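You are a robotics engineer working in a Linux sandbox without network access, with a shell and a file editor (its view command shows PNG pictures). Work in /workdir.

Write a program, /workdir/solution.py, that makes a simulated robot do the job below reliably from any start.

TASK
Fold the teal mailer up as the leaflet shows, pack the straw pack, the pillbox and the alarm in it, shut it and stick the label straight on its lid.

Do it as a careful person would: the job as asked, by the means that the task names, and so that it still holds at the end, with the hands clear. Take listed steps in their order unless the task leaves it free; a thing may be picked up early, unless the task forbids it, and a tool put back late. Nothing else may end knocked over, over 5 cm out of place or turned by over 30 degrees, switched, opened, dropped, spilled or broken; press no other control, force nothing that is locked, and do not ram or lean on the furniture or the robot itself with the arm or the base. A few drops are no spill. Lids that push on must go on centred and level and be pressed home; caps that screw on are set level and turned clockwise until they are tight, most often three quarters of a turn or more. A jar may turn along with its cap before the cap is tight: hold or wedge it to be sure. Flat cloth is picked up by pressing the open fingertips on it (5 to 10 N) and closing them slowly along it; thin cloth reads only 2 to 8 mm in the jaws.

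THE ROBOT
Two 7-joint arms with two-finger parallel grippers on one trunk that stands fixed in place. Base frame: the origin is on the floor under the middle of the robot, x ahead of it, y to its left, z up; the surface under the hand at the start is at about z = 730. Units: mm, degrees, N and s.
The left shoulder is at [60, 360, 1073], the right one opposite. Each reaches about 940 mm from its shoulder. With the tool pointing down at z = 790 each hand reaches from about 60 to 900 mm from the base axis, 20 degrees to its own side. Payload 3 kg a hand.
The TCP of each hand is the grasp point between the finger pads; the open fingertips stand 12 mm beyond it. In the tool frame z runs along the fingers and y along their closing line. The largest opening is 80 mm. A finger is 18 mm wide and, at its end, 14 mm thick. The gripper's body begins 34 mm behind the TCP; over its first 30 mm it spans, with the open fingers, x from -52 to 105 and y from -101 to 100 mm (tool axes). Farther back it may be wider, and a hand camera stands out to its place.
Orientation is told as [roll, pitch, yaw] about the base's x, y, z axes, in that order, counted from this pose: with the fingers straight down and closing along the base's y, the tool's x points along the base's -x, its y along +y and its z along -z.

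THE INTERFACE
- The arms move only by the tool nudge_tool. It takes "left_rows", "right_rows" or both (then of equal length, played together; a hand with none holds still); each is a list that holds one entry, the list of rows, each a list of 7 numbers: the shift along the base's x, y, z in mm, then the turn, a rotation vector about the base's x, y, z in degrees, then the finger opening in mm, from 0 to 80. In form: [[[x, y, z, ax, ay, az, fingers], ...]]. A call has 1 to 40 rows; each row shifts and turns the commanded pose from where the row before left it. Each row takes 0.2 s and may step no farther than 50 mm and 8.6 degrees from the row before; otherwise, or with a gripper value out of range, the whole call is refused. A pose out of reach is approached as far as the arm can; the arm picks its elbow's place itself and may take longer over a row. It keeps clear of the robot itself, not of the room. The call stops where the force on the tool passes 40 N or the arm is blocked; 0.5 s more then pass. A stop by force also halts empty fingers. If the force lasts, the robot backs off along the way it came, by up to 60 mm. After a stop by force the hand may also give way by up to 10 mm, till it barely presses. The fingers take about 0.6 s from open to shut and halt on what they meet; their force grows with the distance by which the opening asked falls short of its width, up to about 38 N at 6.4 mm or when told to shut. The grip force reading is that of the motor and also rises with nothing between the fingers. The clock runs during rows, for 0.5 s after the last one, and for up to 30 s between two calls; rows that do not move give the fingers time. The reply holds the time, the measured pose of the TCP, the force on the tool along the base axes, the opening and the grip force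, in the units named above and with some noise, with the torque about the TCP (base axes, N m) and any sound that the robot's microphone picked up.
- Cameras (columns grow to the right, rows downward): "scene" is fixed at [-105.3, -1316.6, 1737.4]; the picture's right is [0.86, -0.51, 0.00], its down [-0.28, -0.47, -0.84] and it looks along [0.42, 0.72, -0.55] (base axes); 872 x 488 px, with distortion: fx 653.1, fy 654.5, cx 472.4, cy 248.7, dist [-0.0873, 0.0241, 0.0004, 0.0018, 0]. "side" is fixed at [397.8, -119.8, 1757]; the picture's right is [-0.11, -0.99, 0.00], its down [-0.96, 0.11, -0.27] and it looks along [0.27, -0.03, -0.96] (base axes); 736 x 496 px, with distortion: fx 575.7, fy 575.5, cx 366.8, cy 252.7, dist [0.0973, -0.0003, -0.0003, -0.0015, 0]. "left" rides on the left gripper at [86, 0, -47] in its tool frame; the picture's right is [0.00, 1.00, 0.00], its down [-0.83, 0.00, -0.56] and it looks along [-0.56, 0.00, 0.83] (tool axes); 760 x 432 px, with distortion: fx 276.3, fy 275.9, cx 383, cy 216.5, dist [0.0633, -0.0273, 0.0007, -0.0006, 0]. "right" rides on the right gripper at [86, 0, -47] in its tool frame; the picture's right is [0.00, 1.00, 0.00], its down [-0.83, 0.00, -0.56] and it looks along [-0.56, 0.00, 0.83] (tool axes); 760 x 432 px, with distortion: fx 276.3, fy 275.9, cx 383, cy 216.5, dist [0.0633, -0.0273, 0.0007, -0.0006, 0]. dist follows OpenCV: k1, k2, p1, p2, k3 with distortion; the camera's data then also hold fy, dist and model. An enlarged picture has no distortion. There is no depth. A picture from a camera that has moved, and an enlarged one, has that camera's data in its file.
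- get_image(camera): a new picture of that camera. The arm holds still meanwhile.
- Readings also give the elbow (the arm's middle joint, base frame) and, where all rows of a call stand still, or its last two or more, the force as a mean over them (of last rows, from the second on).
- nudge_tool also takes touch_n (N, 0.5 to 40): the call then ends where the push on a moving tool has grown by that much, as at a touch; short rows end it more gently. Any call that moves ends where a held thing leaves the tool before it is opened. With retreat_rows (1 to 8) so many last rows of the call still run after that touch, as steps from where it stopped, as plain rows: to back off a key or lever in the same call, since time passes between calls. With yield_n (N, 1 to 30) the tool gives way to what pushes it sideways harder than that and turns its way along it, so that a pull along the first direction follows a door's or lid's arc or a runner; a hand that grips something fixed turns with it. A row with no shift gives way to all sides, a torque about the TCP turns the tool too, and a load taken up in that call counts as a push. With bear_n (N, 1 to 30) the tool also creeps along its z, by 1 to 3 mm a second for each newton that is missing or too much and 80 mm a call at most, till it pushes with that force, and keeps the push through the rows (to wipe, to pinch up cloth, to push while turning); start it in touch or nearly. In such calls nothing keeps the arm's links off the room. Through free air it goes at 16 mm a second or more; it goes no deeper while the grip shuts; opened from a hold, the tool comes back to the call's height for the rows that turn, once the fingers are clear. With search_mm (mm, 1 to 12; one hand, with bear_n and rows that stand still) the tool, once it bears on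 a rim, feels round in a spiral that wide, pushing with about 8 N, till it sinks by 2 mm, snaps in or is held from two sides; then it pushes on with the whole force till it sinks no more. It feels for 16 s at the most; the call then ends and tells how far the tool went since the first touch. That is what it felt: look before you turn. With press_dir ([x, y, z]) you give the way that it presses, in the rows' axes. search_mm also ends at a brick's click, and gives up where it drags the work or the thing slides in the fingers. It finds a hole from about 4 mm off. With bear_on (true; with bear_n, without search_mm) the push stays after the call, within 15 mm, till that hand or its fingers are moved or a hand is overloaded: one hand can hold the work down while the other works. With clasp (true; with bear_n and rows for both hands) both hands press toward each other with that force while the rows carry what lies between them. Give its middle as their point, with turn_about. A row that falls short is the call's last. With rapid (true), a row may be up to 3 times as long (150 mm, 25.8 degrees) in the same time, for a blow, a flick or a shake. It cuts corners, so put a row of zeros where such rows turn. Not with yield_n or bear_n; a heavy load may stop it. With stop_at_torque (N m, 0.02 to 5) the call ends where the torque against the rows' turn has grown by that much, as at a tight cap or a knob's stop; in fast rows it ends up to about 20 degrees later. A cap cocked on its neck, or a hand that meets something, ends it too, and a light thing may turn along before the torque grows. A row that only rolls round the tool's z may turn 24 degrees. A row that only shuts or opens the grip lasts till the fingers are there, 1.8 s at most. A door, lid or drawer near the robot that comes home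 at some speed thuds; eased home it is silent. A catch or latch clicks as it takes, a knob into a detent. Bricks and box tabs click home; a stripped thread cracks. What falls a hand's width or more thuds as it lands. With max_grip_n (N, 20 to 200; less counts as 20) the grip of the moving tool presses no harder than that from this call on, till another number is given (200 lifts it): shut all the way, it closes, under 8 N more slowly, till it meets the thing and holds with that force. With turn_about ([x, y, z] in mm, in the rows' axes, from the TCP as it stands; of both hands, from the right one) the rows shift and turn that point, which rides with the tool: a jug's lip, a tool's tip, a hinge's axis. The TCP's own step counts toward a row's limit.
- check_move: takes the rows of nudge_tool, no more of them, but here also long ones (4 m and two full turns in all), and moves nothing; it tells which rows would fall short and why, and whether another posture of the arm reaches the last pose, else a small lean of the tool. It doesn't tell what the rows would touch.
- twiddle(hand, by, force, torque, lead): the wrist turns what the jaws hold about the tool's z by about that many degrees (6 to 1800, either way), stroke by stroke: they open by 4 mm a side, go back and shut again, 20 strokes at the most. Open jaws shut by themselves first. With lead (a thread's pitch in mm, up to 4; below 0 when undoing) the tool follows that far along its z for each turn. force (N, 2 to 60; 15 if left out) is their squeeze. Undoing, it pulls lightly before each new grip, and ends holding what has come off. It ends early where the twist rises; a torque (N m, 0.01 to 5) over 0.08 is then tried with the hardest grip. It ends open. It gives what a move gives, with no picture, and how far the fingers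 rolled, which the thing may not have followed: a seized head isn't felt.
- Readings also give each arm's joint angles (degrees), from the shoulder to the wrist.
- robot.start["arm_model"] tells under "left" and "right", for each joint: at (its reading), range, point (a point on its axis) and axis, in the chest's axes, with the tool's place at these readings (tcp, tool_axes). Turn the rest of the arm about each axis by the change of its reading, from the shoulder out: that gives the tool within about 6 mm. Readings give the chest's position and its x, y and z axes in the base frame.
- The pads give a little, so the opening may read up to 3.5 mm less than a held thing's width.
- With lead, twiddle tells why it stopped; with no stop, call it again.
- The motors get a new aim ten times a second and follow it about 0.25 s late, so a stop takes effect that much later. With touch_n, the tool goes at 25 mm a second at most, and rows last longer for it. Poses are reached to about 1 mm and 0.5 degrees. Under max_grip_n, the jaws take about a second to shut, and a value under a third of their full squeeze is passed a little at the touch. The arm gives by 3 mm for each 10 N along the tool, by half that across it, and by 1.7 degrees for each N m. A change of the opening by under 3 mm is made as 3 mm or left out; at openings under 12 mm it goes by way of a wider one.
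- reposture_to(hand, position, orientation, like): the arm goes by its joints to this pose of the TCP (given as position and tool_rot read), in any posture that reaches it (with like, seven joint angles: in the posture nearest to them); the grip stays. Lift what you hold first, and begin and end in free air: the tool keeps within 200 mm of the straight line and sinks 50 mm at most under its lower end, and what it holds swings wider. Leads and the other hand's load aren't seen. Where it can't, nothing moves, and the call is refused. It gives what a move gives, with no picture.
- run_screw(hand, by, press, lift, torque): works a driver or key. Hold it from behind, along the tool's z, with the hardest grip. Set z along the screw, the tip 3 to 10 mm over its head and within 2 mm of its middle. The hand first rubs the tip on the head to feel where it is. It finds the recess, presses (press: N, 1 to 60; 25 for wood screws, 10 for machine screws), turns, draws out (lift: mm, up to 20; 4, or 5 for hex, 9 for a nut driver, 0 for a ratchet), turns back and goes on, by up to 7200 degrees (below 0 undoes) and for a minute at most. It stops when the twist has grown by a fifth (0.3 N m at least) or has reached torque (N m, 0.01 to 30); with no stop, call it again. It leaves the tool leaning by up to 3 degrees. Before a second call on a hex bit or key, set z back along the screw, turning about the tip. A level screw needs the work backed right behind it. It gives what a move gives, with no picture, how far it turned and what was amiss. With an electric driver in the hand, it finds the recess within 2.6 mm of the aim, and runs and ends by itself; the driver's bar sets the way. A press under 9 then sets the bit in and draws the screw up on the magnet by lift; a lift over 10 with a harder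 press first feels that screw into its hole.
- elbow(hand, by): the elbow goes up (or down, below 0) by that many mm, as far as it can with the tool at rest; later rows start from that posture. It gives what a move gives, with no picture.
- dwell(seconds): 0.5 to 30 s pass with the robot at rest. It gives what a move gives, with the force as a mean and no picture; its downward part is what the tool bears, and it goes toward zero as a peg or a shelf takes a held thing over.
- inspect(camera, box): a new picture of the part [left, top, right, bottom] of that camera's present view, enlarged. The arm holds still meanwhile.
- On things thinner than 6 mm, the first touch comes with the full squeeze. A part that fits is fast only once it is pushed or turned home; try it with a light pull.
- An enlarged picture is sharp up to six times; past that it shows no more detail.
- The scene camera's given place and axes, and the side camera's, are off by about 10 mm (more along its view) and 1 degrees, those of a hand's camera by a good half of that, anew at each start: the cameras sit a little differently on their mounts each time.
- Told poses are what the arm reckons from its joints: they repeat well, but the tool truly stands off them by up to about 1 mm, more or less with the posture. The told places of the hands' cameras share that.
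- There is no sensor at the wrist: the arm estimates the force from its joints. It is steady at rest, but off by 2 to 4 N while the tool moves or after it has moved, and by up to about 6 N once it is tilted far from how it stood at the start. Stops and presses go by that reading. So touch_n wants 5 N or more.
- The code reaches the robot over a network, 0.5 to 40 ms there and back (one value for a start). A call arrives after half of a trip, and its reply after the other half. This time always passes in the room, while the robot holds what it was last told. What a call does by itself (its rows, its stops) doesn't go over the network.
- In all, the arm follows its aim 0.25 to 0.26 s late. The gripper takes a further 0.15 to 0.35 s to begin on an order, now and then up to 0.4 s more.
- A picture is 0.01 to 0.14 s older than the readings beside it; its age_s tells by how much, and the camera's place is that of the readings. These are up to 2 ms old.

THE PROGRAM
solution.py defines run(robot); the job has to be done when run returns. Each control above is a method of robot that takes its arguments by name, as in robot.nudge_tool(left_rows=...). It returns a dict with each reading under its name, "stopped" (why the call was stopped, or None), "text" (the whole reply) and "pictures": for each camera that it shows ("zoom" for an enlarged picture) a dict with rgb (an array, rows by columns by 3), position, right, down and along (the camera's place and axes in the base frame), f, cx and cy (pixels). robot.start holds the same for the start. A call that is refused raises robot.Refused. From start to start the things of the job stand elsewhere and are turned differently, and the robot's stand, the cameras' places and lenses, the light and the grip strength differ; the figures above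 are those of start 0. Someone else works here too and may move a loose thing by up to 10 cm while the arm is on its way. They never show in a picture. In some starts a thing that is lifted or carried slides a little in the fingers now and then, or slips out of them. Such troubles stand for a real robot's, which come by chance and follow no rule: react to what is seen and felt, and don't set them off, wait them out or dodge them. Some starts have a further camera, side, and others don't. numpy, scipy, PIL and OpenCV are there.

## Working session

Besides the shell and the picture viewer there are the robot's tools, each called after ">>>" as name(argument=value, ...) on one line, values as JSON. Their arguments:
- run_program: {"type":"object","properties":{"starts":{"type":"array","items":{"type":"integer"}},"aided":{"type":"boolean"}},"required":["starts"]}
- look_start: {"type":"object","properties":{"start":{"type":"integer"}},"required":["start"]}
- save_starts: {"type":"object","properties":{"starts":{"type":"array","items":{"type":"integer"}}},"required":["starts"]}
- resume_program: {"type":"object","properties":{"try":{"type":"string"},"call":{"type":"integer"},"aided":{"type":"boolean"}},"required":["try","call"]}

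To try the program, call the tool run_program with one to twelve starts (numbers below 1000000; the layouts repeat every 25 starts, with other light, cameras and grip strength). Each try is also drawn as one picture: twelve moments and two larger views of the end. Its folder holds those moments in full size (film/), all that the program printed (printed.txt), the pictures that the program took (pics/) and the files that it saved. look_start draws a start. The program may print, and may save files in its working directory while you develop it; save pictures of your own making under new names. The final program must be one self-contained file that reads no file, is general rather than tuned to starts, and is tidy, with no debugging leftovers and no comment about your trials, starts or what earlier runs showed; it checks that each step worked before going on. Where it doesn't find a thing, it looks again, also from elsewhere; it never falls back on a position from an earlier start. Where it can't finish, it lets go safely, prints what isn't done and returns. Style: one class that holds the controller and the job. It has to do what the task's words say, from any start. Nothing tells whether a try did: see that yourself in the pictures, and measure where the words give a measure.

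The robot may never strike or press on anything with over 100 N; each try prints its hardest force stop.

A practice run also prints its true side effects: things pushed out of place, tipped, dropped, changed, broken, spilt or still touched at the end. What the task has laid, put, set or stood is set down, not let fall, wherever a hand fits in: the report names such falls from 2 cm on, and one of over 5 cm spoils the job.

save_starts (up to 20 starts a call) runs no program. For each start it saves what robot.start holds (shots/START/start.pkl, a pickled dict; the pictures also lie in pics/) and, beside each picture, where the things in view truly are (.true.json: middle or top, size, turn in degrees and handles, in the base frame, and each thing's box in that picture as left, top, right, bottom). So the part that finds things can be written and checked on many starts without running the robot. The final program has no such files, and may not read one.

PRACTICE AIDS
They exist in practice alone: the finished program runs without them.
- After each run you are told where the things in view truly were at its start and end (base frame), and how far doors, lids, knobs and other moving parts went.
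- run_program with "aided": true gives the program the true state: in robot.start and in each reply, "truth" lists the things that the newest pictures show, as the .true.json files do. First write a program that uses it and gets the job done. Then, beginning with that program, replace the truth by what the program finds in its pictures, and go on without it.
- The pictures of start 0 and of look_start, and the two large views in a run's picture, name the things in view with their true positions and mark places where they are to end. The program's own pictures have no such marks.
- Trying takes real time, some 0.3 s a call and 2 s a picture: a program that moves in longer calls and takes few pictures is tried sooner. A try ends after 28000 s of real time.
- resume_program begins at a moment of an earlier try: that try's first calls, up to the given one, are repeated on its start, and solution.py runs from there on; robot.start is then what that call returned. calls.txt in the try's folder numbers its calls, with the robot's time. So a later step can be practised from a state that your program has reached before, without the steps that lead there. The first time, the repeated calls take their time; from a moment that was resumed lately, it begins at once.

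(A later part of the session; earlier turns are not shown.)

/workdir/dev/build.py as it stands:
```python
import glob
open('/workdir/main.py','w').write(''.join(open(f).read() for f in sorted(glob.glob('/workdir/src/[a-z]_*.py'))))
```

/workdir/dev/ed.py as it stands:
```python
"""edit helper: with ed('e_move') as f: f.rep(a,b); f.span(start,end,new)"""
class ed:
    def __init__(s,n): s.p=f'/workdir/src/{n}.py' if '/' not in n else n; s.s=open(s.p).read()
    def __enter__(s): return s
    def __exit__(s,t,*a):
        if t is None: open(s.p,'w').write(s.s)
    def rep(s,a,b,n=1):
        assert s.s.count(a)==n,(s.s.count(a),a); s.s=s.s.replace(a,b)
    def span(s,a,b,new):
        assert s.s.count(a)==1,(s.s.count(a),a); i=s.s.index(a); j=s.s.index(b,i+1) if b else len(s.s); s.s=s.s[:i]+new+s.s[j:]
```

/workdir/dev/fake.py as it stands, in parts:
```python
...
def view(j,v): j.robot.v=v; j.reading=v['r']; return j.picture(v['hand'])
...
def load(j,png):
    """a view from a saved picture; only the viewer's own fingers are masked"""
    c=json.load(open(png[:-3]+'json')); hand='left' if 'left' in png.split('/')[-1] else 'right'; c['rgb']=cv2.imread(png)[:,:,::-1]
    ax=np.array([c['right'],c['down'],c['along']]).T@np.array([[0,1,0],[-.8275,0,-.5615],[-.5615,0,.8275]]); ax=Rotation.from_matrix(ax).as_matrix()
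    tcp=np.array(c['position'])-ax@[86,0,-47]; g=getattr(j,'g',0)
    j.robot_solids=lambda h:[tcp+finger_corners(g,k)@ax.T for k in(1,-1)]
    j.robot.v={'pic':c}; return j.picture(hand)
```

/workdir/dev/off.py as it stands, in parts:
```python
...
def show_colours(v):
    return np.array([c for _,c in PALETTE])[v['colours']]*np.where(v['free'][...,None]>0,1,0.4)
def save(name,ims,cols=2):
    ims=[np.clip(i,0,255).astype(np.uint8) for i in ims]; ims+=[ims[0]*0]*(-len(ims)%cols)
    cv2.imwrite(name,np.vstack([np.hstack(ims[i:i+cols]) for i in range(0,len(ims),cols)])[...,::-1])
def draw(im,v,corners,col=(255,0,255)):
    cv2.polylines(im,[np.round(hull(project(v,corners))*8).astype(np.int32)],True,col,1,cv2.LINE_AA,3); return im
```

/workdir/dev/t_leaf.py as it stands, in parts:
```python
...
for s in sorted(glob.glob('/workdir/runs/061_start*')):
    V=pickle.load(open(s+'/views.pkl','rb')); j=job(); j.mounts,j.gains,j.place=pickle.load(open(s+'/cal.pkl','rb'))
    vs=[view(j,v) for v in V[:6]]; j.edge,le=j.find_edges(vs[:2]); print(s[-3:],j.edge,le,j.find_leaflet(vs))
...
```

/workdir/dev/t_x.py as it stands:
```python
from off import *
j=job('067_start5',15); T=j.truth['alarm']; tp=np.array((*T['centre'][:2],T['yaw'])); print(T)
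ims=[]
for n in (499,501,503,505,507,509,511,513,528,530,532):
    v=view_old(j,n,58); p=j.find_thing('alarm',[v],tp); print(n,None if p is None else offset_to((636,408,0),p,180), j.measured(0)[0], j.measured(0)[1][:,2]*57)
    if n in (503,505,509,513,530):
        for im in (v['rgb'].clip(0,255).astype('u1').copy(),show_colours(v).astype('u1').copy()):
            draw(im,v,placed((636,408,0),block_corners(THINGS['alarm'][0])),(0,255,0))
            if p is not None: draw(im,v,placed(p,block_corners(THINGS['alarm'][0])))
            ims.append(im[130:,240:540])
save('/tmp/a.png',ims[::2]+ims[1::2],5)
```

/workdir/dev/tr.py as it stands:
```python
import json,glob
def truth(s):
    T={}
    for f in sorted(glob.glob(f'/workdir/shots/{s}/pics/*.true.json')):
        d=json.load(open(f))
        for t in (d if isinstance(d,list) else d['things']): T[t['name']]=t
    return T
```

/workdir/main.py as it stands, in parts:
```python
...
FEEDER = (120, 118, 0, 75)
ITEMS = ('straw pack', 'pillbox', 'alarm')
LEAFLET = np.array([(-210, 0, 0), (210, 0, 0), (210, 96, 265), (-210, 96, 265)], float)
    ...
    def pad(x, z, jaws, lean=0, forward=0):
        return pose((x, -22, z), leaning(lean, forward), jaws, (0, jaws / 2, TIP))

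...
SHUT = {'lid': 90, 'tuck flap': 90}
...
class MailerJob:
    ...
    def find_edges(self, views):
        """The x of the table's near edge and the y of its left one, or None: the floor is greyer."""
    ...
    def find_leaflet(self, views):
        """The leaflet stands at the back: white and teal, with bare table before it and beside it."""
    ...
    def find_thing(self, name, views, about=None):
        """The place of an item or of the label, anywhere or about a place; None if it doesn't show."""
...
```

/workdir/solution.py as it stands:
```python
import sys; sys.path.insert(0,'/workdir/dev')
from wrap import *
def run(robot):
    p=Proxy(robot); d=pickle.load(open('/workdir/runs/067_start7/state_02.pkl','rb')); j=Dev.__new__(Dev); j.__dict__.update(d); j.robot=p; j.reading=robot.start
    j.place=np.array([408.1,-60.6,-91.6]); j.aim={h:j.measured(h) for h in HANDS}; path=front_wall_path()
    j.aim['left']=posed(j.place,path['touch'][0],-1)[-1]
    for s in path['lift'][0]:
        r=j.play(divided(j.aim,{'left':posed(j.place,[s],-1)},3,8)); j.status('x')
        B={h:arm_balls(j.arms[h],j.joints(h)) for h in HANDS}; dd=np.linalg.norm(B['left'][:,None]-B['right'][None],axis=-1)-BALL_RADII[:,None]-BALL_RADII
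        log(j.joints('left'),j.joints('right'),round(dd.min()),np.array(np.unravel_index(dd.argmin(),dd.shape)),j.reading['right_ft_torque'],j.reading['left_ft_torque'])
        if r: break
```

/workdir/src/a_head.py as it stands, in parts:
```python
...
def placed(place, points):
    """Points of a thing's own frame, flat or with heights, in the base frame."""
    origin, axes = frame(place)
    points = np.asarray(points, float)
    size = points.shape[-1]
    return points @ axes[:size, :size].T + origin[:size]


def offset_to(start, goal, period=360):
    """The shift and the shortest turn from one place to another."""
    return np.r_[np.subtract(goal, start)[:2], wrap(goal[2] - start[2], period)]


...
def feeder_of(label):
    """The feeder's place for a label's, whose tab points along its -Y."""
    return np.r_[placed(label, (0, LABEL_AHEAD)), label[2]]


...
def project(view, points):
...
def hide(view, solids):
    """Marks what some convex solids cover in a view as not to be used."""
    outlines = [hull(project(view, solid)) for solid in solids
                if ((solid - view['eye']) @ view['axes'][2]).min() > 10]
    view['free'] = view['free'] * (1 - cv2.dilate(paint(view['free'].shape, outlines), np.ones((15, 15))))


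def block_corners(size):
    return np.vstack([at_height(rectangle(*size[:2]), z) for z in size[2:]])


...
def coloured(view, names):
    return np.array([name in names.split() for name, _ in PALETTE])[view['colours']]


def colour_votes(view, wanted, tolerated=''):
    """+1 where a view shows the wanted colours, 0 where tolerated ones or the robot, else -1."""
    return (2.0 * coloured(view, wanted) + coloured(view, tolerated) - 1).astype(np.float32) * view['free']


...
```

View /tmp/a.png

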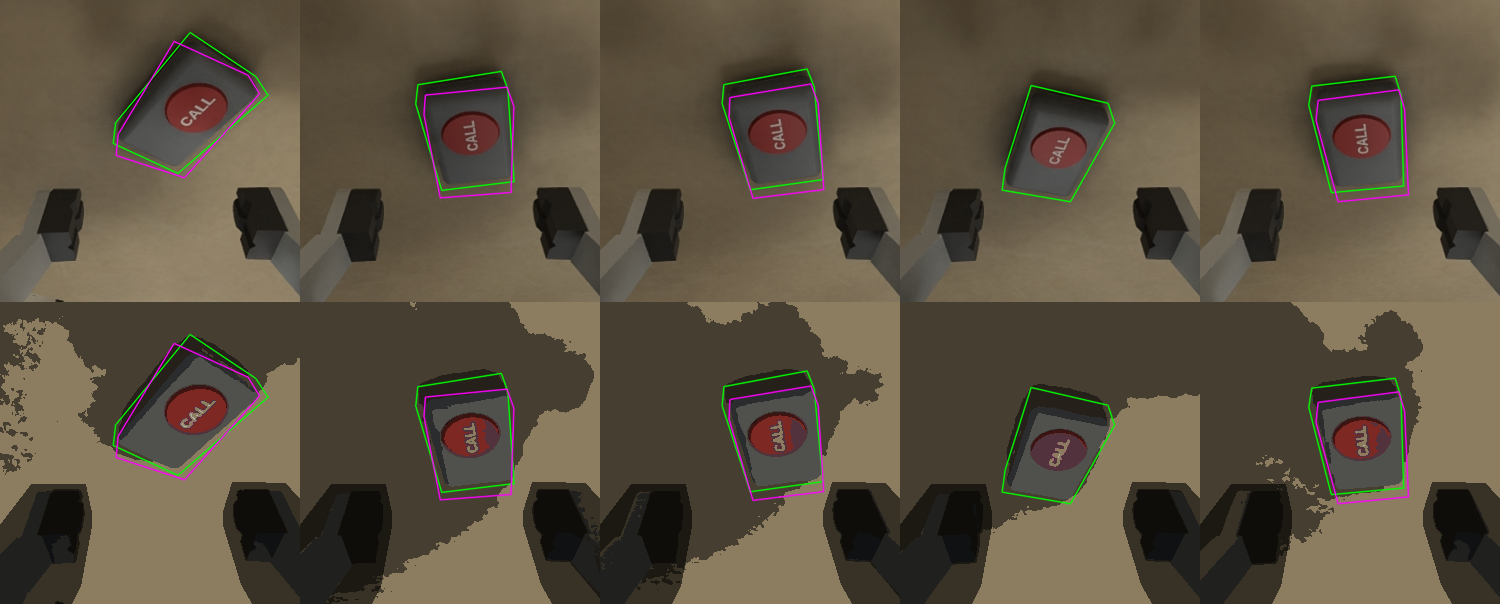

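```bash
cd /workdir/dev; python - <<'EOF'
from ed import ed
with ed('a_head') as f:
    f.rep("'alarm': ((62, 40, 0, 15), 'grey black red', 'red', 'table teal')","'alarm': ((62, 40, 9, 15), 'grey black red', 'red pink', 'table teal')")
EOF
python build.py; python t_x.py | cut -c1-40; cat > t_y.py <<'EOF'
from off import *
from fake import job as fjob
import fake
for s in sorted(glob.glob('/workdir/runs/06[12]_start*')):
    if not os.path.exists(s+'/views.pkl') or not os.path.exists(s+'/cal.pkl'): continue
    V=pickle.load(open(s+'/views.pkl','rb')); j=fjob(); j.mounts,j.gains,j.place=pickle.load(open(s+'/cal.pkl','rb'))[:3]; T=V[0]['truth']
    vs=[fake.view(j,v) for v in V]; j.edge=j.find_edges(vs[:4])[0]; j.leaflet=L=j.find_leaflet(vs[:6]); out=[]
    for v in vs: hide(v,[placed(L,LEAFLET)])
    def err(p,n,T):
        if p is None: return 'None'
        if n not in T: return '?'
        t=T[n]; return str(offset_to((*t['centre'][:2],t['yaw']),p,360 if n=='label' else 180).round().astype(int)).replace('  ',' ')
    for n in ITEMS+('label',):
        out.append('|'+err(j.find_thing(n,vs[:6]),n,T))
        for v,w in zip(V,vs):
            if v['tag']==n: out.append(err(j.find_thing(n,[w]),n,v['truth']))
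    print(s[-3:],j.edge,L-[j.edge,0,0],*out)
EOF
OMP_NUM_THREADS=1 python t_y.py
```

```text
{'name': 'alarm', 'centre': [636.0, 408.
499 [-4.  -2.   0.5] [633.1 406.5 870.7]
501 [-6.2 -1.   0. ] [623.4 413.3 791. ]
503 [-1.5  0.   2.5] [618.8 413.  790.9]
505 [-2.2 -1.5  0. ] [642.5 415.  790.5]
507 [-2.   0.   4.2] [647.5 410.7 790.6]
509 [-2.  0.  0.] [642.6 418.4 790.7] [ 
511 [-2.   0.5 -3. ] [644.7 406.9 790.4]
513 [-2.   0.2  0.8] [649.3 411.3 790.3]
528 [-1.   0.2  0. ] [629.6 406.5 870.2]
530 [-2. -1. -1.] [642.9 410.7 790. ] [ 
532 [-1.2 -1.5  2. ] [642.8 407.6 790.6]
100 432.0 [ 498.  -96. -101.] |[0 0 0] [0 0 0] |[0 1 0] [0 1 0] |[-2 -4 0] [-2 0 0] |[ 0 -1 0] [ 1 -1 0] [2 0 0]
101 384.0 [538.  96. -94.] |[-1 2 1] [-1 0 0] |[-3 1 0] [-3 1 0] |[-2 -1 0] [-2 0 -1] |None [1 0 0] [2 0 0]
102 428.0 [ 534.  -56. -105.] |[ 0 1 -1] [-2 -1 1] |[4 3 1] [ 0 -1 1] |[-3 0 2] [-6 0 -1] |[0 1 0] [1 1 0] [1 1 0]
103 336.0 [514.  92. -98.] |[2 2 1] [0 0 0] |[-1 2 0] [0 2 1] |[-1 -2 2] [ 1 -2 0] |[-1 -2 1] [-1 0 0] [-1 0 0]
104 332.0 [ 458. -264.  -86.] |[0 2 0] [1 0 0] |[14 -3 1] [2 0 0] |[-2 -2 1] [ 0 -1 -3] |None [ 0 1 -1] [ 0 1 -1]
105 384.0 [478.   4. -91.] |[3 2 0] [ 2 -1 0] |[ 2 -2 1] [3 0 0] |[2 1 1] [2 0 1] |None [1 1 0] [1 1 0]
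110 436.0 [506. -12. -87.] |[2 0 0] [0 0 0] |[0 2 4] [-2 -2 -2] |[ 0 -3 1] [ 0 0 -1] |None [0 0 0] [0 1 0]
112 384.0 [510. -72. -86.] |[-1 0 1] [1 1 0] |[0 0 1] [2 1 0] |[-1 -2 2] [0 1 1] |[0 0 2] [ 1 -1 0] [1 0 0]
114 432.0 [490.  36. -88.] |[-2 1 1] [0 1 0] |[-1 -2 1] [-1 0 -1] |[-2 -2 -2] [-2 0 5] |None [17 -6 0] None
116 284.0 [ 506.  104. -107.] |[-1 1 1] [0 1 0] |[-1 0 0] [1 2 0] |[-2 0 0] [0 0 1] |None [1 0 1] [ 18 -10  0]
120 336.0 [534. 140. -78.] |[2 0 0] [1 1 0] |[ 2 -2 -1] [2 0 1] |[0 0 2] [0 0 1] |None [ 0 0 -1] [0 0 0]
122 432.0 [494. -56. -95.] |[-1 2 -1] [2 1 0] |[-4 0 1] [2 2 0] |[-3 0 0] [ 0 1 -1] |[-2 -1 -1] [ 0 -1 0] [ 1 -1 -1]
```

```bash
cd /workdir/dev; python - <<'EOF'
from ed import ed
with ed('a_head') as f:
    f.rep("for light in ((1,) if name in ('grey', 'white', 'black') else (1, 0.5, 0.27))]","for light in ((1,) if name in ('grey', 'white') else (1, 0.5, 0.27))]")
EOF
python build.py; python t_x.py | cut -c1-30 | tr '\n' ' '; echo; OMP_NUM_THREADS=1 python t_y.py
```

```text
{'name': 'alarm', 'centre': [6 499 [-4.  -2.   0.5] [633.1 40 501 [-6.2 -1.   0. ] [623.4 41 503 [-1.5  0.   2.5] [618.8 41 505 [-2.2 -1.5  0. ] [642.5 41 507 [-2.   0.   4.2] [647.5 41 509 [-2.  0.  0.] [642.6 418.4 511 [-2.   0.5 -3. ] [644.7 40 513 [-2.   0.2  0.8] [649.3 41 528 [-1.   0.2  0. ] [629.6 40 530 [-2. -1. -1.] [642.9 410.7 532 [-1.2 -1.5  2. ] [642.8 40 
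100 432.0 [ 498.  -96. -101.] |[0 0 0] [0 0 0] |[0 1 0] [0 1 0] |[-2 -4 0] [-2 0 0] |[ 0 -1 0] [ 1 -1 0] [2 0 0]
101 384.0 [538.  96. -94.] |[-1 2 1] [-1 0 0] |[-3 1 0] [-3 1 0] |[-2 -1 0] [-2 0 -1] |None [1 0 0] [2 0 0]
102 428.0 [ 534.  -56. -105.] |[ 0 1 -1] [-2 -1 1] |[4 3 1] [ 0 -1 1] |[-3 0 2] [-6 0 -1] |[0 1 0] [1 1 0] [1 1 0]
103 336.0 [514.  92. -98.] |[2 2 1] [0 0 0] |[-1 2 0] [0 2 1] |[-1 -2 2] [ 1 -2 0] |[-1 -2 1] [-1 0 0] [-1 0 0]
104 332.0 [ 458. -264.  -86.] |[0 2 0] [1 0 0] |[14 -3 1] [2 0 0] |[-2 -2 1] [ 0 -1 -3] |[ 0 -1 -1] [ 0 1 -1] [ 0 1 -1]
105 384.0 [478.   4. -91.] |[3 2 0] [ 2 -1 0] |[ 2 -2 1] [3 0 0] |[2 1 1] [2 0 1] |[ 0 1 -2] [1 1 0] [1 1 0]
110 436.0 [506. -12. -87.] |[2 0 0] [0 0 0] |[0 2 4] [-2 -2 -2] |[ 0 -3 1] [ 0 0 -1] |None [0 0 0] [0 1 0]
112 384.0 [510. -72. -86.] |[-1 0 1] [1 1 0] |[0 0 1] [2 1 0] |[-1 -2 2] [0 1 1] |[0 0 2] [ 1 -1 0] [1 0 0]
114 432.0 [490.  36. -88.] |[-2 1 1] [0 1 0] |[-1 -2 1] [-1 0 -1] |[-2 -2 -2] [-2 0 5] |None [0 0 0] [0 1 0]
116 284.0 [ 506.  104. -107.] |[-1 1 1] [0 1 0] |[-1 0 0] [1 2 0] |[-2 0 0] [0 0 1] |[-1 -1 0] [1 0 1] [ 18 -10  0]
120 336.0 [534. 140. -78.] |[2 0 0] [1 1 0] |[ 2 -2 -1] [2 0 1] |[0 0 2] [0 0 1] |[-1 0 1] [ 0 0 -1] [0 0 0]
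122 432.0 [494. -56. -95.] |[-1 2 -1] [2 1 0] |[-4 0 1] [2 2 0] |[-3 0 0] [ 0 1 -1] |[-2 -1 -1] [ 0 -1 0] [ 1 -1 -1]
```

```bash
cd /workdir/dev; cat > t_z.py <<'EOF'
from off import *
from fake import job as fjob
import fake
ims=[]
for s,k in (('101',1),('110',1),('114',1),('116',-1)):
    s='/workdir/runs/061_start'+s
    V=pickle.load(open(s+'/views.pkl','rb')); j=fjob(); j.mounts,j.gains,j.place=pickle.load(open(s+'/cal.pkl','rb'))[:3]; T=V[0]['truth']
    v=fake.view(j,V[k] if k>0 else [x for x in V if x['tag']=='label'][-1]); t=T['label']; p=np.array((*t['centre'][:2],t['yaw'])); c=project(v,np.array([t['centre']]))[0].astype(int)
    for im in (v['rgb'].clip(0,255).astype('u1').copy(),show_colours(v).astype('u1').copy()):
        draw(im,v,placed(feeder_of(p),block_corners(FEEDER)),(0,255,0)); im=np.pad(im,((120,120),(120,120),(0,0))); ims.append(cv2.resize(im[c[1]:c[1]+240,c[0]:c[0]+240],(380,380)))
save('/tmp/a.png',ims[::2]+ims[1::2],4)
EOF
python t_z.py
```

```text
(no output)
```

View /tmp/a.png

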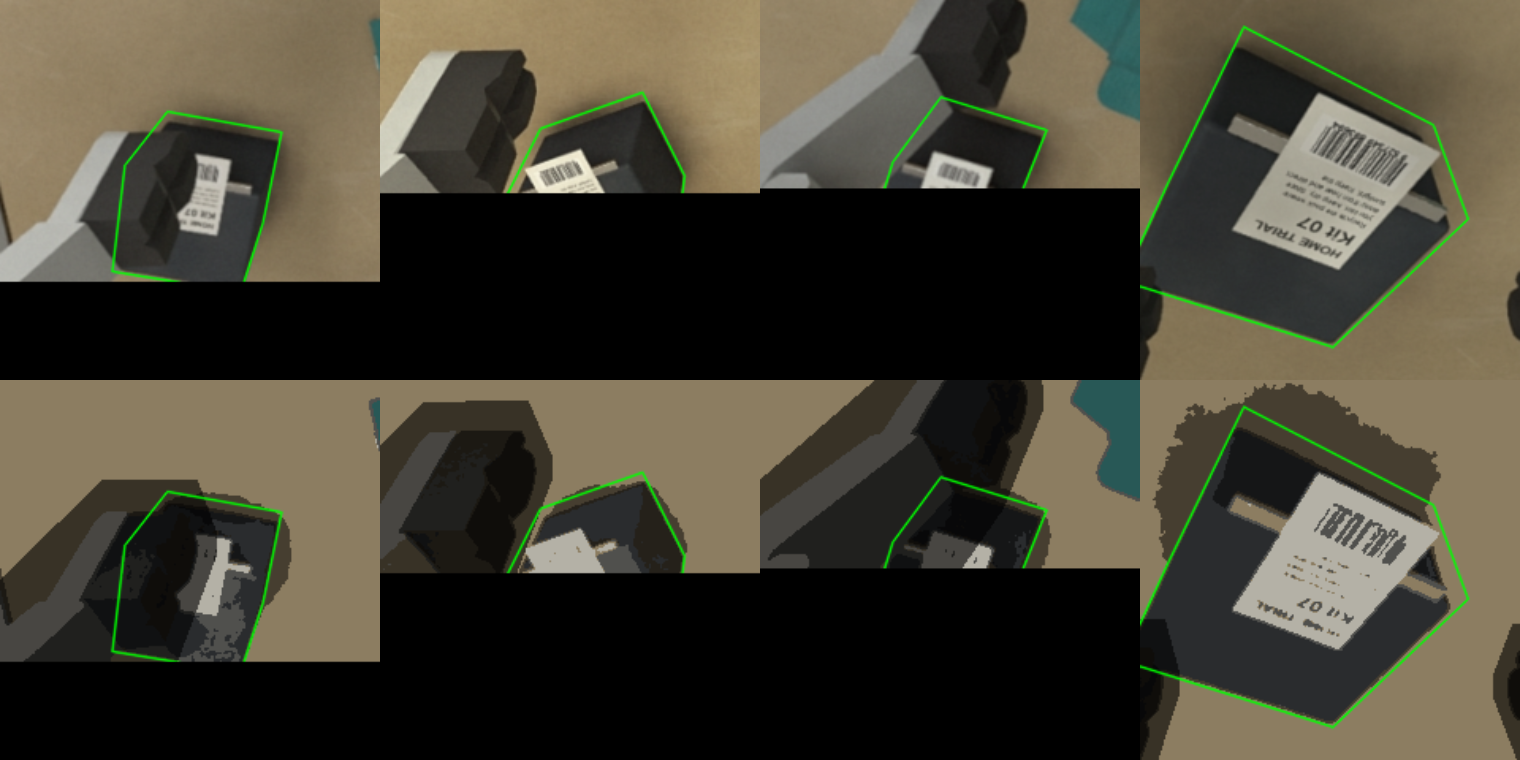

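```bash
cd /workdir/dev; python - <<'EOF'
from ed import ed
with ed('a_head') as f:
    f.rep("def colour_votes(view, wanted, tolerated=''):","def colour_votes(view, wanted, tolerated='grey'):")
    f.rep("    return (2.0 * coloured(view, wanted) + coloured(view, tolerated) - 1).astype(np.float32) * view['free']",
          "    return np.float32(np.where(coloured(view, wanted), 1, coloured(view, tolerated) - 1)) * view['free']")
EOF
python build.py; export OMP_NUM_THREADS=1 OPENBLAS_NUM_THREADS=1; (python t_y.py | sed 's/.*|\(.*\)|\(.*\)|\(.*\)$/\1 \2 \3/'; python dry.py 1 7) > /tmp/o1 2>&1 & python dry.py 5 8 12 > /tmp/o2 2>&1; wait; cat /tmp/o1 /tmp/o2 | cut -c1-220
```

```text
[0 1 0] [0 1 0]  [-2 -4 0] [-2 0 0]  [ 0 -2 1] [ 2 -1 0] [2 0 0]
[-3 1 0] [-3 2 0]  [-2 -1 0] [-2 0 -1]  None [1 0 0] [2 1 1]
[-1 1 0] [-1 0 1]  [-3 0 2] [-6 0 -1]  [0 3 3] [1 1 0] [1 1 0]
[ 0 -1 1] [0 0 1]  [-1 -2 2] [ 1 -2 0]  [-1 -2 -1] [-1 0 0] [-1 0 0]
[14 -3 1] [1 1 2]  [-2 -2 1] [ 0 -1 -3]  [ 0 0 -2] [0 1 0] [-1 0 -1]
[ 2 -2 1] [1 2 0]  [2 1 1] [2 0 1]  [1 1 1] [0 1 0] [0 2 1]
[0 2 4] [-1 0 1]  [ 0 -3 1] [ 0 0 -1]  None [0 1 0] [0 1 0]
[0 0 1] [0 2 0]  [-1 -2 2] [0 1 1]  [0 0 2] [ 1 -1 0] [1 0 0]
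[-1 -4 1] [-1 0 1]  [-2 -2 -2] [-2 0 5]  None [0 1 0] [ 1 0 -1]
[-1 0 0] [0 2 0]  [-2 0 0] [0 0 1]  [-1 -1 0] [1 0 1] [ 1 -1 0]
[-2 0 0] [0 2 1]  [0 0 2] [0 0 1]  [-1 0 1] [ 0 0 -1] [-1 0 -1]
[-3 0 -1] [2 2 0]  [-3 0 0] [ 0 1 -1]  [-2 0 1] [0 0 0] [ 1 -1 -1]
1 edge 382 wall [452   0 -90] tray [540 -40 -90] lid [480   0 -90] t 956 real 47
   2 raise the front wall:  | push [452.   0. -90.]
   17 shut the lid: room l 4 | 
   18 stick the label on: fix r 8 | 
7 edge 334 wall [404 -40 -90] tray [540   0 -90] lid [480   0 -90] t 971 real 54
   1 make room:  | park alarm [444 350 270]; park straw [594 400 270]
   2 raise the front wall: reach r -24 | push [404. -40. -90.]
   18 stick the label on: fix r 8 | 
5 edge 384 wall [454   0 -90] tray [540  60 -90] lid [480   0 -90] t 950 real 55
   1 make room:  | grip straw 20; park straw [614 538  90]
   2 raise the front wall:  | push [454.   0. -90.]
   18 stick the label on: fix r 8 | 
8 edge 432 wall [512 -20 -80] tray [547   0 -90] lid [507  60 -90] t 930 real 47
   2 raise the front wall:  | push [512. -20. -80.]
   13 pack the straw pack: fix l 6 | 
   14 pack the pillbox:  | grip pillb 4
   18 stick the label on: fix r 8 | 
12 edge 384 wall [454 -40 -90] tray [520  40 -90] lid [480   0 -90] t 1043 real 59
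   1 make room:  | park straw [434 434  90]
   2 raise the front wall:  | push [574. -80.  47.]; push [524. -63. -10.]; push [454. -40. -90.]
   18 stick the label on: reach r -33, fix r 8 | 
```

```bash
cd /workdir; printf "import sys; sys.path.insert(0,'/workdir/dev')\nfrom wrap import *\ndef run(robot): go(robot)\n" > solution.py
```

```text
(no output)
```

>>> run_program(starts=[7,8,1,12], aided=true)

```text
start 7: the program ran to its end; ended at 923 s after 410 calls; force stops 2, the hardest at 40 N; side effects: none; picture: runs/069_start7/film.png
truly, at the start (base frame, mm): teal mailer middle [451.0, -75.0, 731.0], turned -94.0 degrees; straw pack middle [593.0, 173.0, 738.0], turned -101.0 degrees; teal mailer inside top [455.0, -75.0, 733.0], turned -94.0 degrees; pillbox middle [715.0, 296.0, 738.0], turned 106.0 degrees; alarm middle [525.0, 284.0, 737.0], turned -1.0 degrees; label middle [631.0, -442.0, 805.0], turned -120.0 degrees; teal mailer right back ear middle [525.0, -193.0, 731.0], turned to 0.0 degrees (shut 90.0, open 0.0); teal mailer right lid wing middle [608.0, -192.0, 731.0], turned to 0.0 degrees (shut 90.0, open 0.0); teal mailer right outer wall middle [442.0, -200.0, 731.0], turned to -0.0 degrees (shut 90.0, open 0.0); teal mailer right wall top middle [440.0, -235.0, 731.0], turned to -0.0 degrees (shut 90.0, open 0.0); teal mailer right inner wall middle [438.0, -268.0, 731.0], turned to -0.0 degrees (shut 90.0, open 0.0); teal mailer back wall middle [534.0, -81.0, 731.0], turned to -0.0 degrees (shut 90.0, open 0.0); teal mailer lid middle [615.0, -87.0, 731.0], turned to -0.0 degrees (shut 90.0, open 0.0); teal mailer tuck flap middle [693.0, -92.0, 731.0], turned to -0.0 degrees (shut 90.0, open 0.0);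 teal mailer left inner wall middle [465.0, 118.0, 731.0], turned to -0.0 degrees (shut 90.0, open 0.0); teal mailer right front ear middle [362.0, -182.0, 731.0], turned to -0.0 degrees (shut 90.0, open 0.0)
truly, at the end (base frame, mm): teal mailer middle [548.0, -5.0, 731.0], turned -86.0 degrees; straw pack middle [593.0, 431.0, 738.0], turned 180.0 degrees; teal mailer inside top [552.0, -4.0, 733.0], turned -86.0 degrees; pillbox middle [715.0, 296.0, 738.0], turned 106.0 degrees; alarm middle [441.0, 353.0, 737.0], turned -90.0 degrees; label middle [631.0, -442.0, 805.0], turned -120.0 degrees; teal mailer left lid wing middle [592.0, 104.0, 844.0], turned to 0.4 degrees (shut 90.0, open 0.0); teal mailer right lid wing middle [609.0, -105.0, 844.0], turned to -0.9 degrees (shut 90.0, open 0.0); teal mailer tuck flap middle [602.0, 0.0, 922.0], turned to -0.0 degrees (shut 90.0, open 0.0); teal mailer right wall top middle [555.0, -94.0, 795.0], turned to 89.9 degrees (shut 90.0, open 0.0); teal mailer lid middle [600.0, 0.0, 844.0], turned to -1.0 degrees (shut 90.0, open 0.0); teal mailer left back ear middle [582.0, 109.0, 762.0], turned to 21.2 degrees (shut 90.0, open 0.0); teal mailer right outer wall middle [555.0, -98.0, 763.0], turned to 89.6 degrees (shut 90.0, open 0.0); teal mailer right inner wall middle [554.0, -91.0, 764.0], turned to 89.5 degrees (shut 90.0, open 0.0); teal mailer left inner wall middle [533.0, 185.0, 748.0], turned to -0.4 degrees (shut 90.0, open 0.0); teal mailer right front ear middle [526.0, -97.0, 761.0], turned to 89.5 degrees (shut 90.0, open 0.0)
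truly, parts that move: teal mailer right back ear turns from 90 (shut) to 0 (open) degrees: 0 at the start, -10.2 to 150.7 on the way, 89.4 at the end; teal mailer right lid wing turns from 90 (shut) to 0 (open) degrees: 0 at the start, -1.4 to 1.3 on the way, -0.9 at the end; teal mailer right outer wall turns from 90 (shut) to 0 (open) degrees: -0 at the start, -0.1 to 90.4 on the way, 89.6 at the end; teal mailer right wall top turns from 90 (shut) to 0 (open) degrees: -0 at the start, -0 to 92 on the way, 89.9 at the end; teal mailer right inner wall turns from 90 (shut) to 0 (open) degrees: -0 at the start, -0 to 110.4 on the way, 89.5 at the end; teal mailer back wall turns from 90 (shut) to 0 (open) degrees: -0 at the start, -0 to 146.3 on the way, 89.7 at the end; teal mailer lid turns from 90 (shut) to 0 (open) degrees: -0 at the start, -100.3 to 23.8 on the way, -1 at the end; teal mailer tuck flap turns from 90 (shut) to 0 (open) degrees: -0 at the start, -0 to -0 on the way, -0 at the end
Interrupted: the inner wall does not come down
Gave up (no success in 4 tries). Not done: roll the left side over; fold the tuck flap; fold the right wing; fold the left wing; pack the straw pack; pack the pillbox; pack the alarm; raise the lid; shut the lid; stick the label on; smooth the label down.

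start 8: the program ran to its end; ended at 1073 s after 502 calls; force stops 0; side effects: none; picture: runs/069_start8/film.png
truly, at the start (base frame, mm): teal mailer middle [585.0, -21.0, 731.0], turned -127.0 degrees; straw pack middle [843.0, 367.0, 738.0], turned 17.0 degrees; teal mailer inside top [588.0, -24.0, 733.0], turned -127.0 degrees; pillbox middle [678.0, 228.0, 738.0], turned -9.0 degrees; alarm middle [682.0, 307.0, 737.0], turned 148.0 degrees; label middle [738.0, -353.0, 805.0], turned -72.0 degrees; teal mailer left front ear middle [588.0, 118.0, 731.0], turned to -0.0 degrees (shut 90.0, open 0.0); teal mailer right wall top middle [489.0, -149.0, 731.0], turned to -0.0 degrees (shut 90.0, open 0.0); teal mailer right inner wall middle [468.0, -176.0, 731.0], turned to -0.0 degrees (shut 90.0, open 0.0); teal mailer right outer wall middle [510.0, -121.0, 731.0], turned to -0.0 degrees (shut 90.0, open 0.0); teal mailer right back ear middle [582.0, -160.0, 731.0], turned to 0.0 degrees (shut 90.0, open 0.0); teal mailer left inner wall middle [702.0, 133.0, 731.0], turned to -0.0 degrees (shut 90.0, open 0.0); teal mailer left wall top middle [682.0, 106.0, 731.0], turned to -0.0 degrees (shut 90.0, open 0.0); teal mailer right front ear middle [452.0, -62.0, 731.0], turned to -0.0 degrees (shut 90.0, open 0.0); teal mailer left outer wall middle [661.0, 78.0, 731.0], turned to -0.0 degrees (shut 90.0, open 0.0); teal mailer front wall middle [519.0, 29.0, 731.0], turned to 0.0 degrees (shut 90.0, open 0.0)
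truly, at the end (base frame, mm): teal mailer middle [504.0, 57.0, 731.0], turned -90.0 degrees; straw pack middle [510.0, 57.0, 741.0], turned 90.0 degrees; teal mailer inside top [508.0, 57.0, 733.0], turned -90.0 degrees; pillbox middle [508.0, 62.0, 757.0], turned -90.0 degrees; alarm middle [508.0, 68.0, 772.0], turned 90.0 degrees; label middle [507.0, 37.0, 794.0], turned -90.0 degrees; teal mailer left wall top middle [504.0, 147.0, 794.0], turned to 91.1 degrees (shut 90.0, open 0.0); teal mailer right wall top middle [505.0, -33.0, 794.0], turned to 93.7 degrees (shut 90.0, open 0.0); teal mailer left lid wing middle [505.0, 137.0, 769.0], turned to 93.4 degrees (shut 90.0, open 0.0); teal mailer left outer wall middle [504.0, 150.0, 763.0], turned to 89.6 degrees (shut 90.0, open 0.0); teal mailer left inner wall middle [504.0, 143.0, 764.0], turned to 88.3 degrees (shut 90.0, open 0.0); teal mailer right lid wing middle [506.0, -23.0, 769.0], turned to 94.5 degrees (shut 90.0, open 0.0); teal mailer left front ear middle [475.0, 147.0, 762.0], turned to 89.4 degrees (shut 90.0, open 0.0); teal mailer right outer wall middle [505.0, -37.0, 763.0], turned to 89.6 degrees (shut 90.0, open 0.0); teal mailer left back ear middle [532.0, 147.0, 761.0], turned to 89.5 degrees (shut 90.0, open 0.0); teal mailer right inner wall middle [505.0, -30.0, 763.0], turned to 85.7 degrees (shut 90.0, open 0.0)
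truly, parts that move: teal mailer left front ear turns from 90 (shut) to 0 (open) degrees: -0 at the start, -16.8 to 154.3 on the way, 89.4 at the end; teal mailer right wall top turns from 90 (shut) to 0 (open) degrees: -0 at the start, -0 to 93.9 on the way, 93.7 at the end; teal mailer right inner wall turns from 90 (shut) to 0 (open) degrees: -0 at the start, -0 to 110.7 on the way, 85.7 at the end; teal mailer right outer wall turns from 90 (shut) to 0 (open) degrees: -0 at the start, -0.1 to 90.4 on the way, 89.6 at the end; teal mailer right back ear turns from 90 (shut) to 0 (open) degrees: 0 at the start, -10.6 to 150.1 on the way, 89.5 at the end; teal mailer left inner wall turns from 90 (shut) to 0 (open) degrees: -0 at the start, -0 to 110 on the way, 88.3 at the end; teal mailer left wall top turns from 90 (shut) to 0 (open) degrees: -0 at the start, -0 to 98 on the way, 91.1 at the end; teal mailer right front ear turns from 90 (shut) to 0 (open) degrees: -0 at the start, -16.8 to 156 on the way, 89.4 at the end
Interrupted: the item slipped out of the fingers
The mailer is folded, packed, shut and labelled.

start 1: the program ran to its end; ended at 910 s after 390 calls; force stops 3, the hardest at 40 N; side effects: none; picture: runs/069_start1/film.png
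truly, at the start (base frame, mm): teal mailer middle [587.0, 11.0, 731.0], turned -77.0 degrees; straw pack middle [718.0, 434.0, 738.0], turned -97.0 degrees; teal mailer inside top [591.0, 12.0, 733.0], turned -77.0 degrees; pillbox middle [807.0, 318.0, 738.0], turned 124.0 degrees; alarm middle [572.0, 371.0, 737.0], turned -153.0 degrees; label middle [725.0, -372.0, 805.0], turned -102.0 degrees; teal mailer left inner wall middle [544.0, 200.0, 731.0], turned to -0.0 degrees (shut 90.0, open 0.0); teal mailer left wall top middle [552.0, 167.0, 731.0], turned to -0.0 degrees (shut 90.0, open 0.0); teal mailer left outer wall middle [559.0, 133.0, 731.0], turned to -0.0 degrees (shut 90.0, open 0.0); teal mailer left front ear middle [483.0, 103.0, 731.0], turned to -0.0 degrees (shut 90.0, open 0.0); teal mailer front wall middle [506.0, -7.0, 731.0], turned to 0.0 degrees (shut 90.0, open 0.0); teal mailer right front ear middle [532.0, -116.0, 731.0], turned to -0.0 degrees (shut 90.0, open 0.0); teal mailer left back ear middle [642.0, 139.0, 731.0], turned to 0.0 degrees (shut 90.0, open 0.0); teal mailer right outer wall middle [614.0, -111.0, 731.0], turned to -0.0 degrees (shut 90.0, open 0.0); teal mailer left lid wing middle [724.0, 150.0, 731.0], turned to 0.0 degrees (shut 90.0, open 0.0); teal mailer right wall top middle [622.0, -145.0, 731.0], turned to -0.0 degrees (shut 90.0, open 0.0)
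truly, at the end (base frame, mm): teal mailer middle [538.0, -34.0, 732.0], turned -97.0 degrees; straw pack middle [718.0, 434.0, 738.0], turned -97.0 degrees; teal mailer inside top [542.0, -35.0, 733.0], turned -97.0 degrees; pillbox middle [807.0, 318.0, 738.0], turned 124.0 degrees; alarm middle [572.0, 371.0, 737.0], turned -153.0 degrees; label middle [725.0, -372.0, 805.0], turned -102.0 degrees; teal mailer right lid wing middle [608.0, -148.0, 840.0], turned to -1.0 degrees (shut 90.0, open 0.0); teal mailer left lid wing middle [632.0, 61.0, 840.0], turned to 0.1 degrees (shut 90.0, open 0.0); teal mailer tuck flap middle [642.0, -46.0, 914.0], turned to -0.0 degrees (shut 90.0, open 0.0); teal mailer lid middle [620.0, -44.0, 840.0], turned to -1.9 degrees (shut 90.0, open 0.0); teal mailer right back ear middle [565.0, -128.0, 766.0], turned to 89.6 degrees (shut 90.0, open 0.0); teal mailer left front ear middle [517.0, 59.0, 763.0], turned to 90.2 degrees (shut 90.0, open 0.0); teal mailer right front ear middle [490.0, -133.0, 763.0], turned to 51.1 degrees (shut 90.0, open 0.0); teal mailer right inner wall middle [516.0, -223.0, 747.0], turned to -0.6 degrees (shut 90.0, open 0.0); teal mailer left back ear middle [601.0, 70.0, 763.0], turned to 22.5 degrees (shut 90.0, open 0.0); teal mailer right wall top middle [520.0, -193.0, 733.0], turned to 24.3 degrees (shut 90.0, open 0.0)
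truly, parts that move: teal mailer left inner wall turns from 90 (shut) to 0 (open) degrees: -0 at the start, -0 to 0.7 on the way, 0.7 at the end; teal mailer left wall top turns from 90 (shut) to 0 (open) degrees: -0 at the start, -0 to 1.4 on the way, 0.9 at the end; teal mailer left outer wall turns from 90 (shut) to 0 (open) degrees: -0 at the start, -0.1 to 4.9 on the way, 0.8 at the end; teal mailer left front ear turns from 90 (shut) to 0 (open) degrees: -0 at the start, -18.2 to 153.3 on the way, 90.2 at the end; teal mailer front wall turns from 90 (shut) to 0 (open) degrees: 0 at the start, 0 to 143 on the way, 85.1 at the end; teal mailer right front ear turns from 90 (shut) to 0 (open) degrees: -0 at the start, -18.2 to 95.5 on the way, 51.1 at the end; teal mailer left back ear turns from 90 (shut) to 0 (open) degrees: 0 at the start, -33.8 to 22.8 on the way, 22.5 at the end; teal mailer right outer wall turns from 90 (shut) to 0 (open) degrees: -0 at the start, -0.4 to 4.9 on the way, -0 at the end
Interrupted: the inner wall does not come down
Gave up (no success in 4 tries). Not done: roll the right side over; roll the left side over; fold the tuck flap; fold the right wing; fold the left wing; pack the straw pack; pack the pillbox; pack the alarm; raise the lid; shut the lid; stick the label on; smooth the label down.

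start 12: the program ran to its end; ended at 459 s after 264 calls; force stops 2, the hardest at 40 N; side effects: none; picture: runs/069_start12/film.png
truly, at the start (base frame, mm): teal mailer middle [661.0, -107.0, 731.0], turned 47.0 degrees; straw pack middle [502.0, 226.0, 738.0], turned 155.0 degrees; teal mailer inside top [658.0, -104.0, 733.0], turned 47.0 degrees; pillbox middle [757.0, 207.0, 738.0], turned 23.0 degrees; alarm middle [618.0, 281.0, 737.0], turned 10.0 degrees; label middle [573.0, -445.0, 805.0], turned -95.0 degrees; teal mailer left wall top middle [552.0, -224.0, 731.0], turned to -0.0 degrees (shut 90.0, open 0.0); teal mailer left inner wall middle [529.0, -248.0, 731.0], turned to -0.0 degrees (shut 90.0, open 0.0); teal mailer left outer wall middle [575.0, -198.0, 731.0], turned to -0.0 degrees (shut 90.0, open 0.0); teal mailer left front ear middle [644.0, -245.0, 731.0], turned to -0.0 degrees (shut 90.0, open 0.0); teal mailer left back ear middle [524.0, -133.0, 731.0], turned to 0.0 degrees (shut 90.0, open 0.0); label feeder middle [616.0, -449.0, 767.0], turned -95.0 degrees; teal mailer front wall middle [721.0, -163.0, 731.0], turned to 0.0 degrees (shut 90.0, open 0.0); teal mailer left lid wing middle [469.0, -71.0, 731.0], turned to 0.0 degrees (shut 90.0, open 0.0); teal mailer back wall middle [600.0, -50.0, 731.0], turned to -0.0 degrees (shut 90.0, open 0.0); teal mailer lid middle [541.0, 5.0, 731.0], turned to -0.0 degrees (shut 90.0, open 0.0)
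truly, at the end (base frame, mm): teal mailer middle [468.0, -29.0, 731.0], turned -92.0 degrees; straw pack middle [670.0, 428.0, 738.0], turned 90.0 degrees; teal mailer inside top [472.0, -29.0, 733.0], turned -92.0 degrees; pillbox middle [757.0, 207.0, 738.0], turned 23.0 degrees; alarm middle [618.0, 281.0, 737.0], turned 10.0 degrees; label middle [573.0, -445.0, 805.0], turned -95.0 degrees; teal mailer left front ear middle [396.0, 86.0, 750.0], turned to -0.0 degrees (shut 90.0, open 0.0); teal mailer right inner wall middle [461.0, -223.0, 732.0], turned to 0.4 degrees (shut 90.0, open 0.0); teal mailer right wall top middle [462.0, -189.0, 732.0], turned to 0.7 degrees (shut 90.0, open 0.0); teal mailer left wall top middle [473.0, 131.0, 732.0], turned to -0.1 degrees (shut 90.0, open 0.0); teal mailer left inner wall middle [474.0, 165.0, 732.0], turned to -0.1 degrees (shut 90.0, open 0.0); teal mailer right front ear middle [389.0, -139.0, 750.0], turned to 0.0 degrees (shut 90.0, open 0.0); teal mailer right outer wall middle [463.0, -154.0, 732.0], turned to 0.0 degrees (shut 90.0, open 0.0); teal mailer left outer wall middle [472.0, 96.0, 732.0], turned to 0.1 degrees (shut 90.0, open 0.0); teal mailer right back ear middle [545.0, -144.0, 732.0], turned to 0.9 degrees (shut 90.0, open 0.0); teal mailer left back ear middle [553.0, 81.0, 732.0], turned to 0.1 degrees (shut 90.0, open 0.0)
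truly, parts that move: teal mailer left wall top turns from 90 (shut) to 0 (open) degrees: -0 at the start, -0.2 to 0.1 on the way, -0.1 at the end; teal mailer left inner wall turns from 90 (shut) to 0 (open) degrees: -0 at the start, -0.1 to -0 on the way, -0.1 at the end; teal mailer left outer wall turns from 90 (shut) to 0 (open) degrees: -0 at the start, -1.5 to 0.1 on the way, 0.1 at the end; teal mailer left front ear turns from 90 (shut) to 0 (open) degrees: -0 at the start, -0.2 to 0.4 on the way, -0 at the end; teal mailer left back ear turns from 90 (shut) to 0 (open) degrees: 0 at the start, -0.2 to 1.4 on the way, 0.1 at the end; teal mailer front wall turns from 90 (shut) to 0 (open) degrees: 0 at the start, -0.1 to 73.1 on the way, 38.1 at the end; teal mailer left lid wing turns from 90 (shut) to 0 (open) degrees: 0 at the start, 0 to 0 on the way, 0 at the end; teal mailer back wall turns from 90 (shut) to 0 (open) degrees: -0 at the start, -0.3 to 3.4 on the way, 0 at the end
Interrupted: stopped in row 6 (left hand): the force on the tool changed by as much as was asked; the commanded pose now lies on the row's line, as far along as the tool got
Interrupted: stopped in row 4 (left hand): the force on the tool changed by as much as was asked; the commanded pose now lies on the row's line, as far along as the tool got
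Interrupted: stopped in row 3 (left hand): the force on the tool changed by as much as was asked; the commanded pose now lies on the row's line, as far along as the tool got
Interrupted: stopped in row 3 (left hand): the force on the tool changed by as much as was asked; the commanded pose now lies on the row's line, as far along as the tool got
Interrupted: stopped in row 4 (left hand): the force on the tool changed by as much as was asked; the commanded pose now lies on the row's line, as far along as the tool got
Interrupted: stopped in row 2 (left hand): the force on the tool changed by as much as was asked; the commanded pose now lies on the row's line, as far along as the tool got
Interrupted: the blank does not get to the edge of the table
Interrupted: stopped in row 3 (left hand): the force on the tool changed by as much as was asked; the commanded pose now lies on the row's line, as far along as the tool got
Interrupted: stopped in row 4 (left hand): the force on the tool passed its limit at 40 N (the readings are from after the stop); the commanded pose is now the measured one
Interrupted: stopped in row 20 (right hand): the force on the tool passed its limit at 40 N (the readings are from after the stop); the commanded pose is now the measured one
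Interrupted: left hand out of reach, approached as far as the arm can
Interrupted: left hand out of reach, approached as far as the arm can
Gave up (no success in 4 tries). Not done: raise the front wall; raise the back wall; fold in the right back ear; fold in the right front ear; fold in the left back ear; fold in the left front ear; roll the right side over; roll the left side over; fold the tuck flap; fold the right wing; fold the left wing; pack the straw pack; pack the pillbox; pack the alarm; raise the lid; shut the lid; stick the label on; smooth the label down.
```

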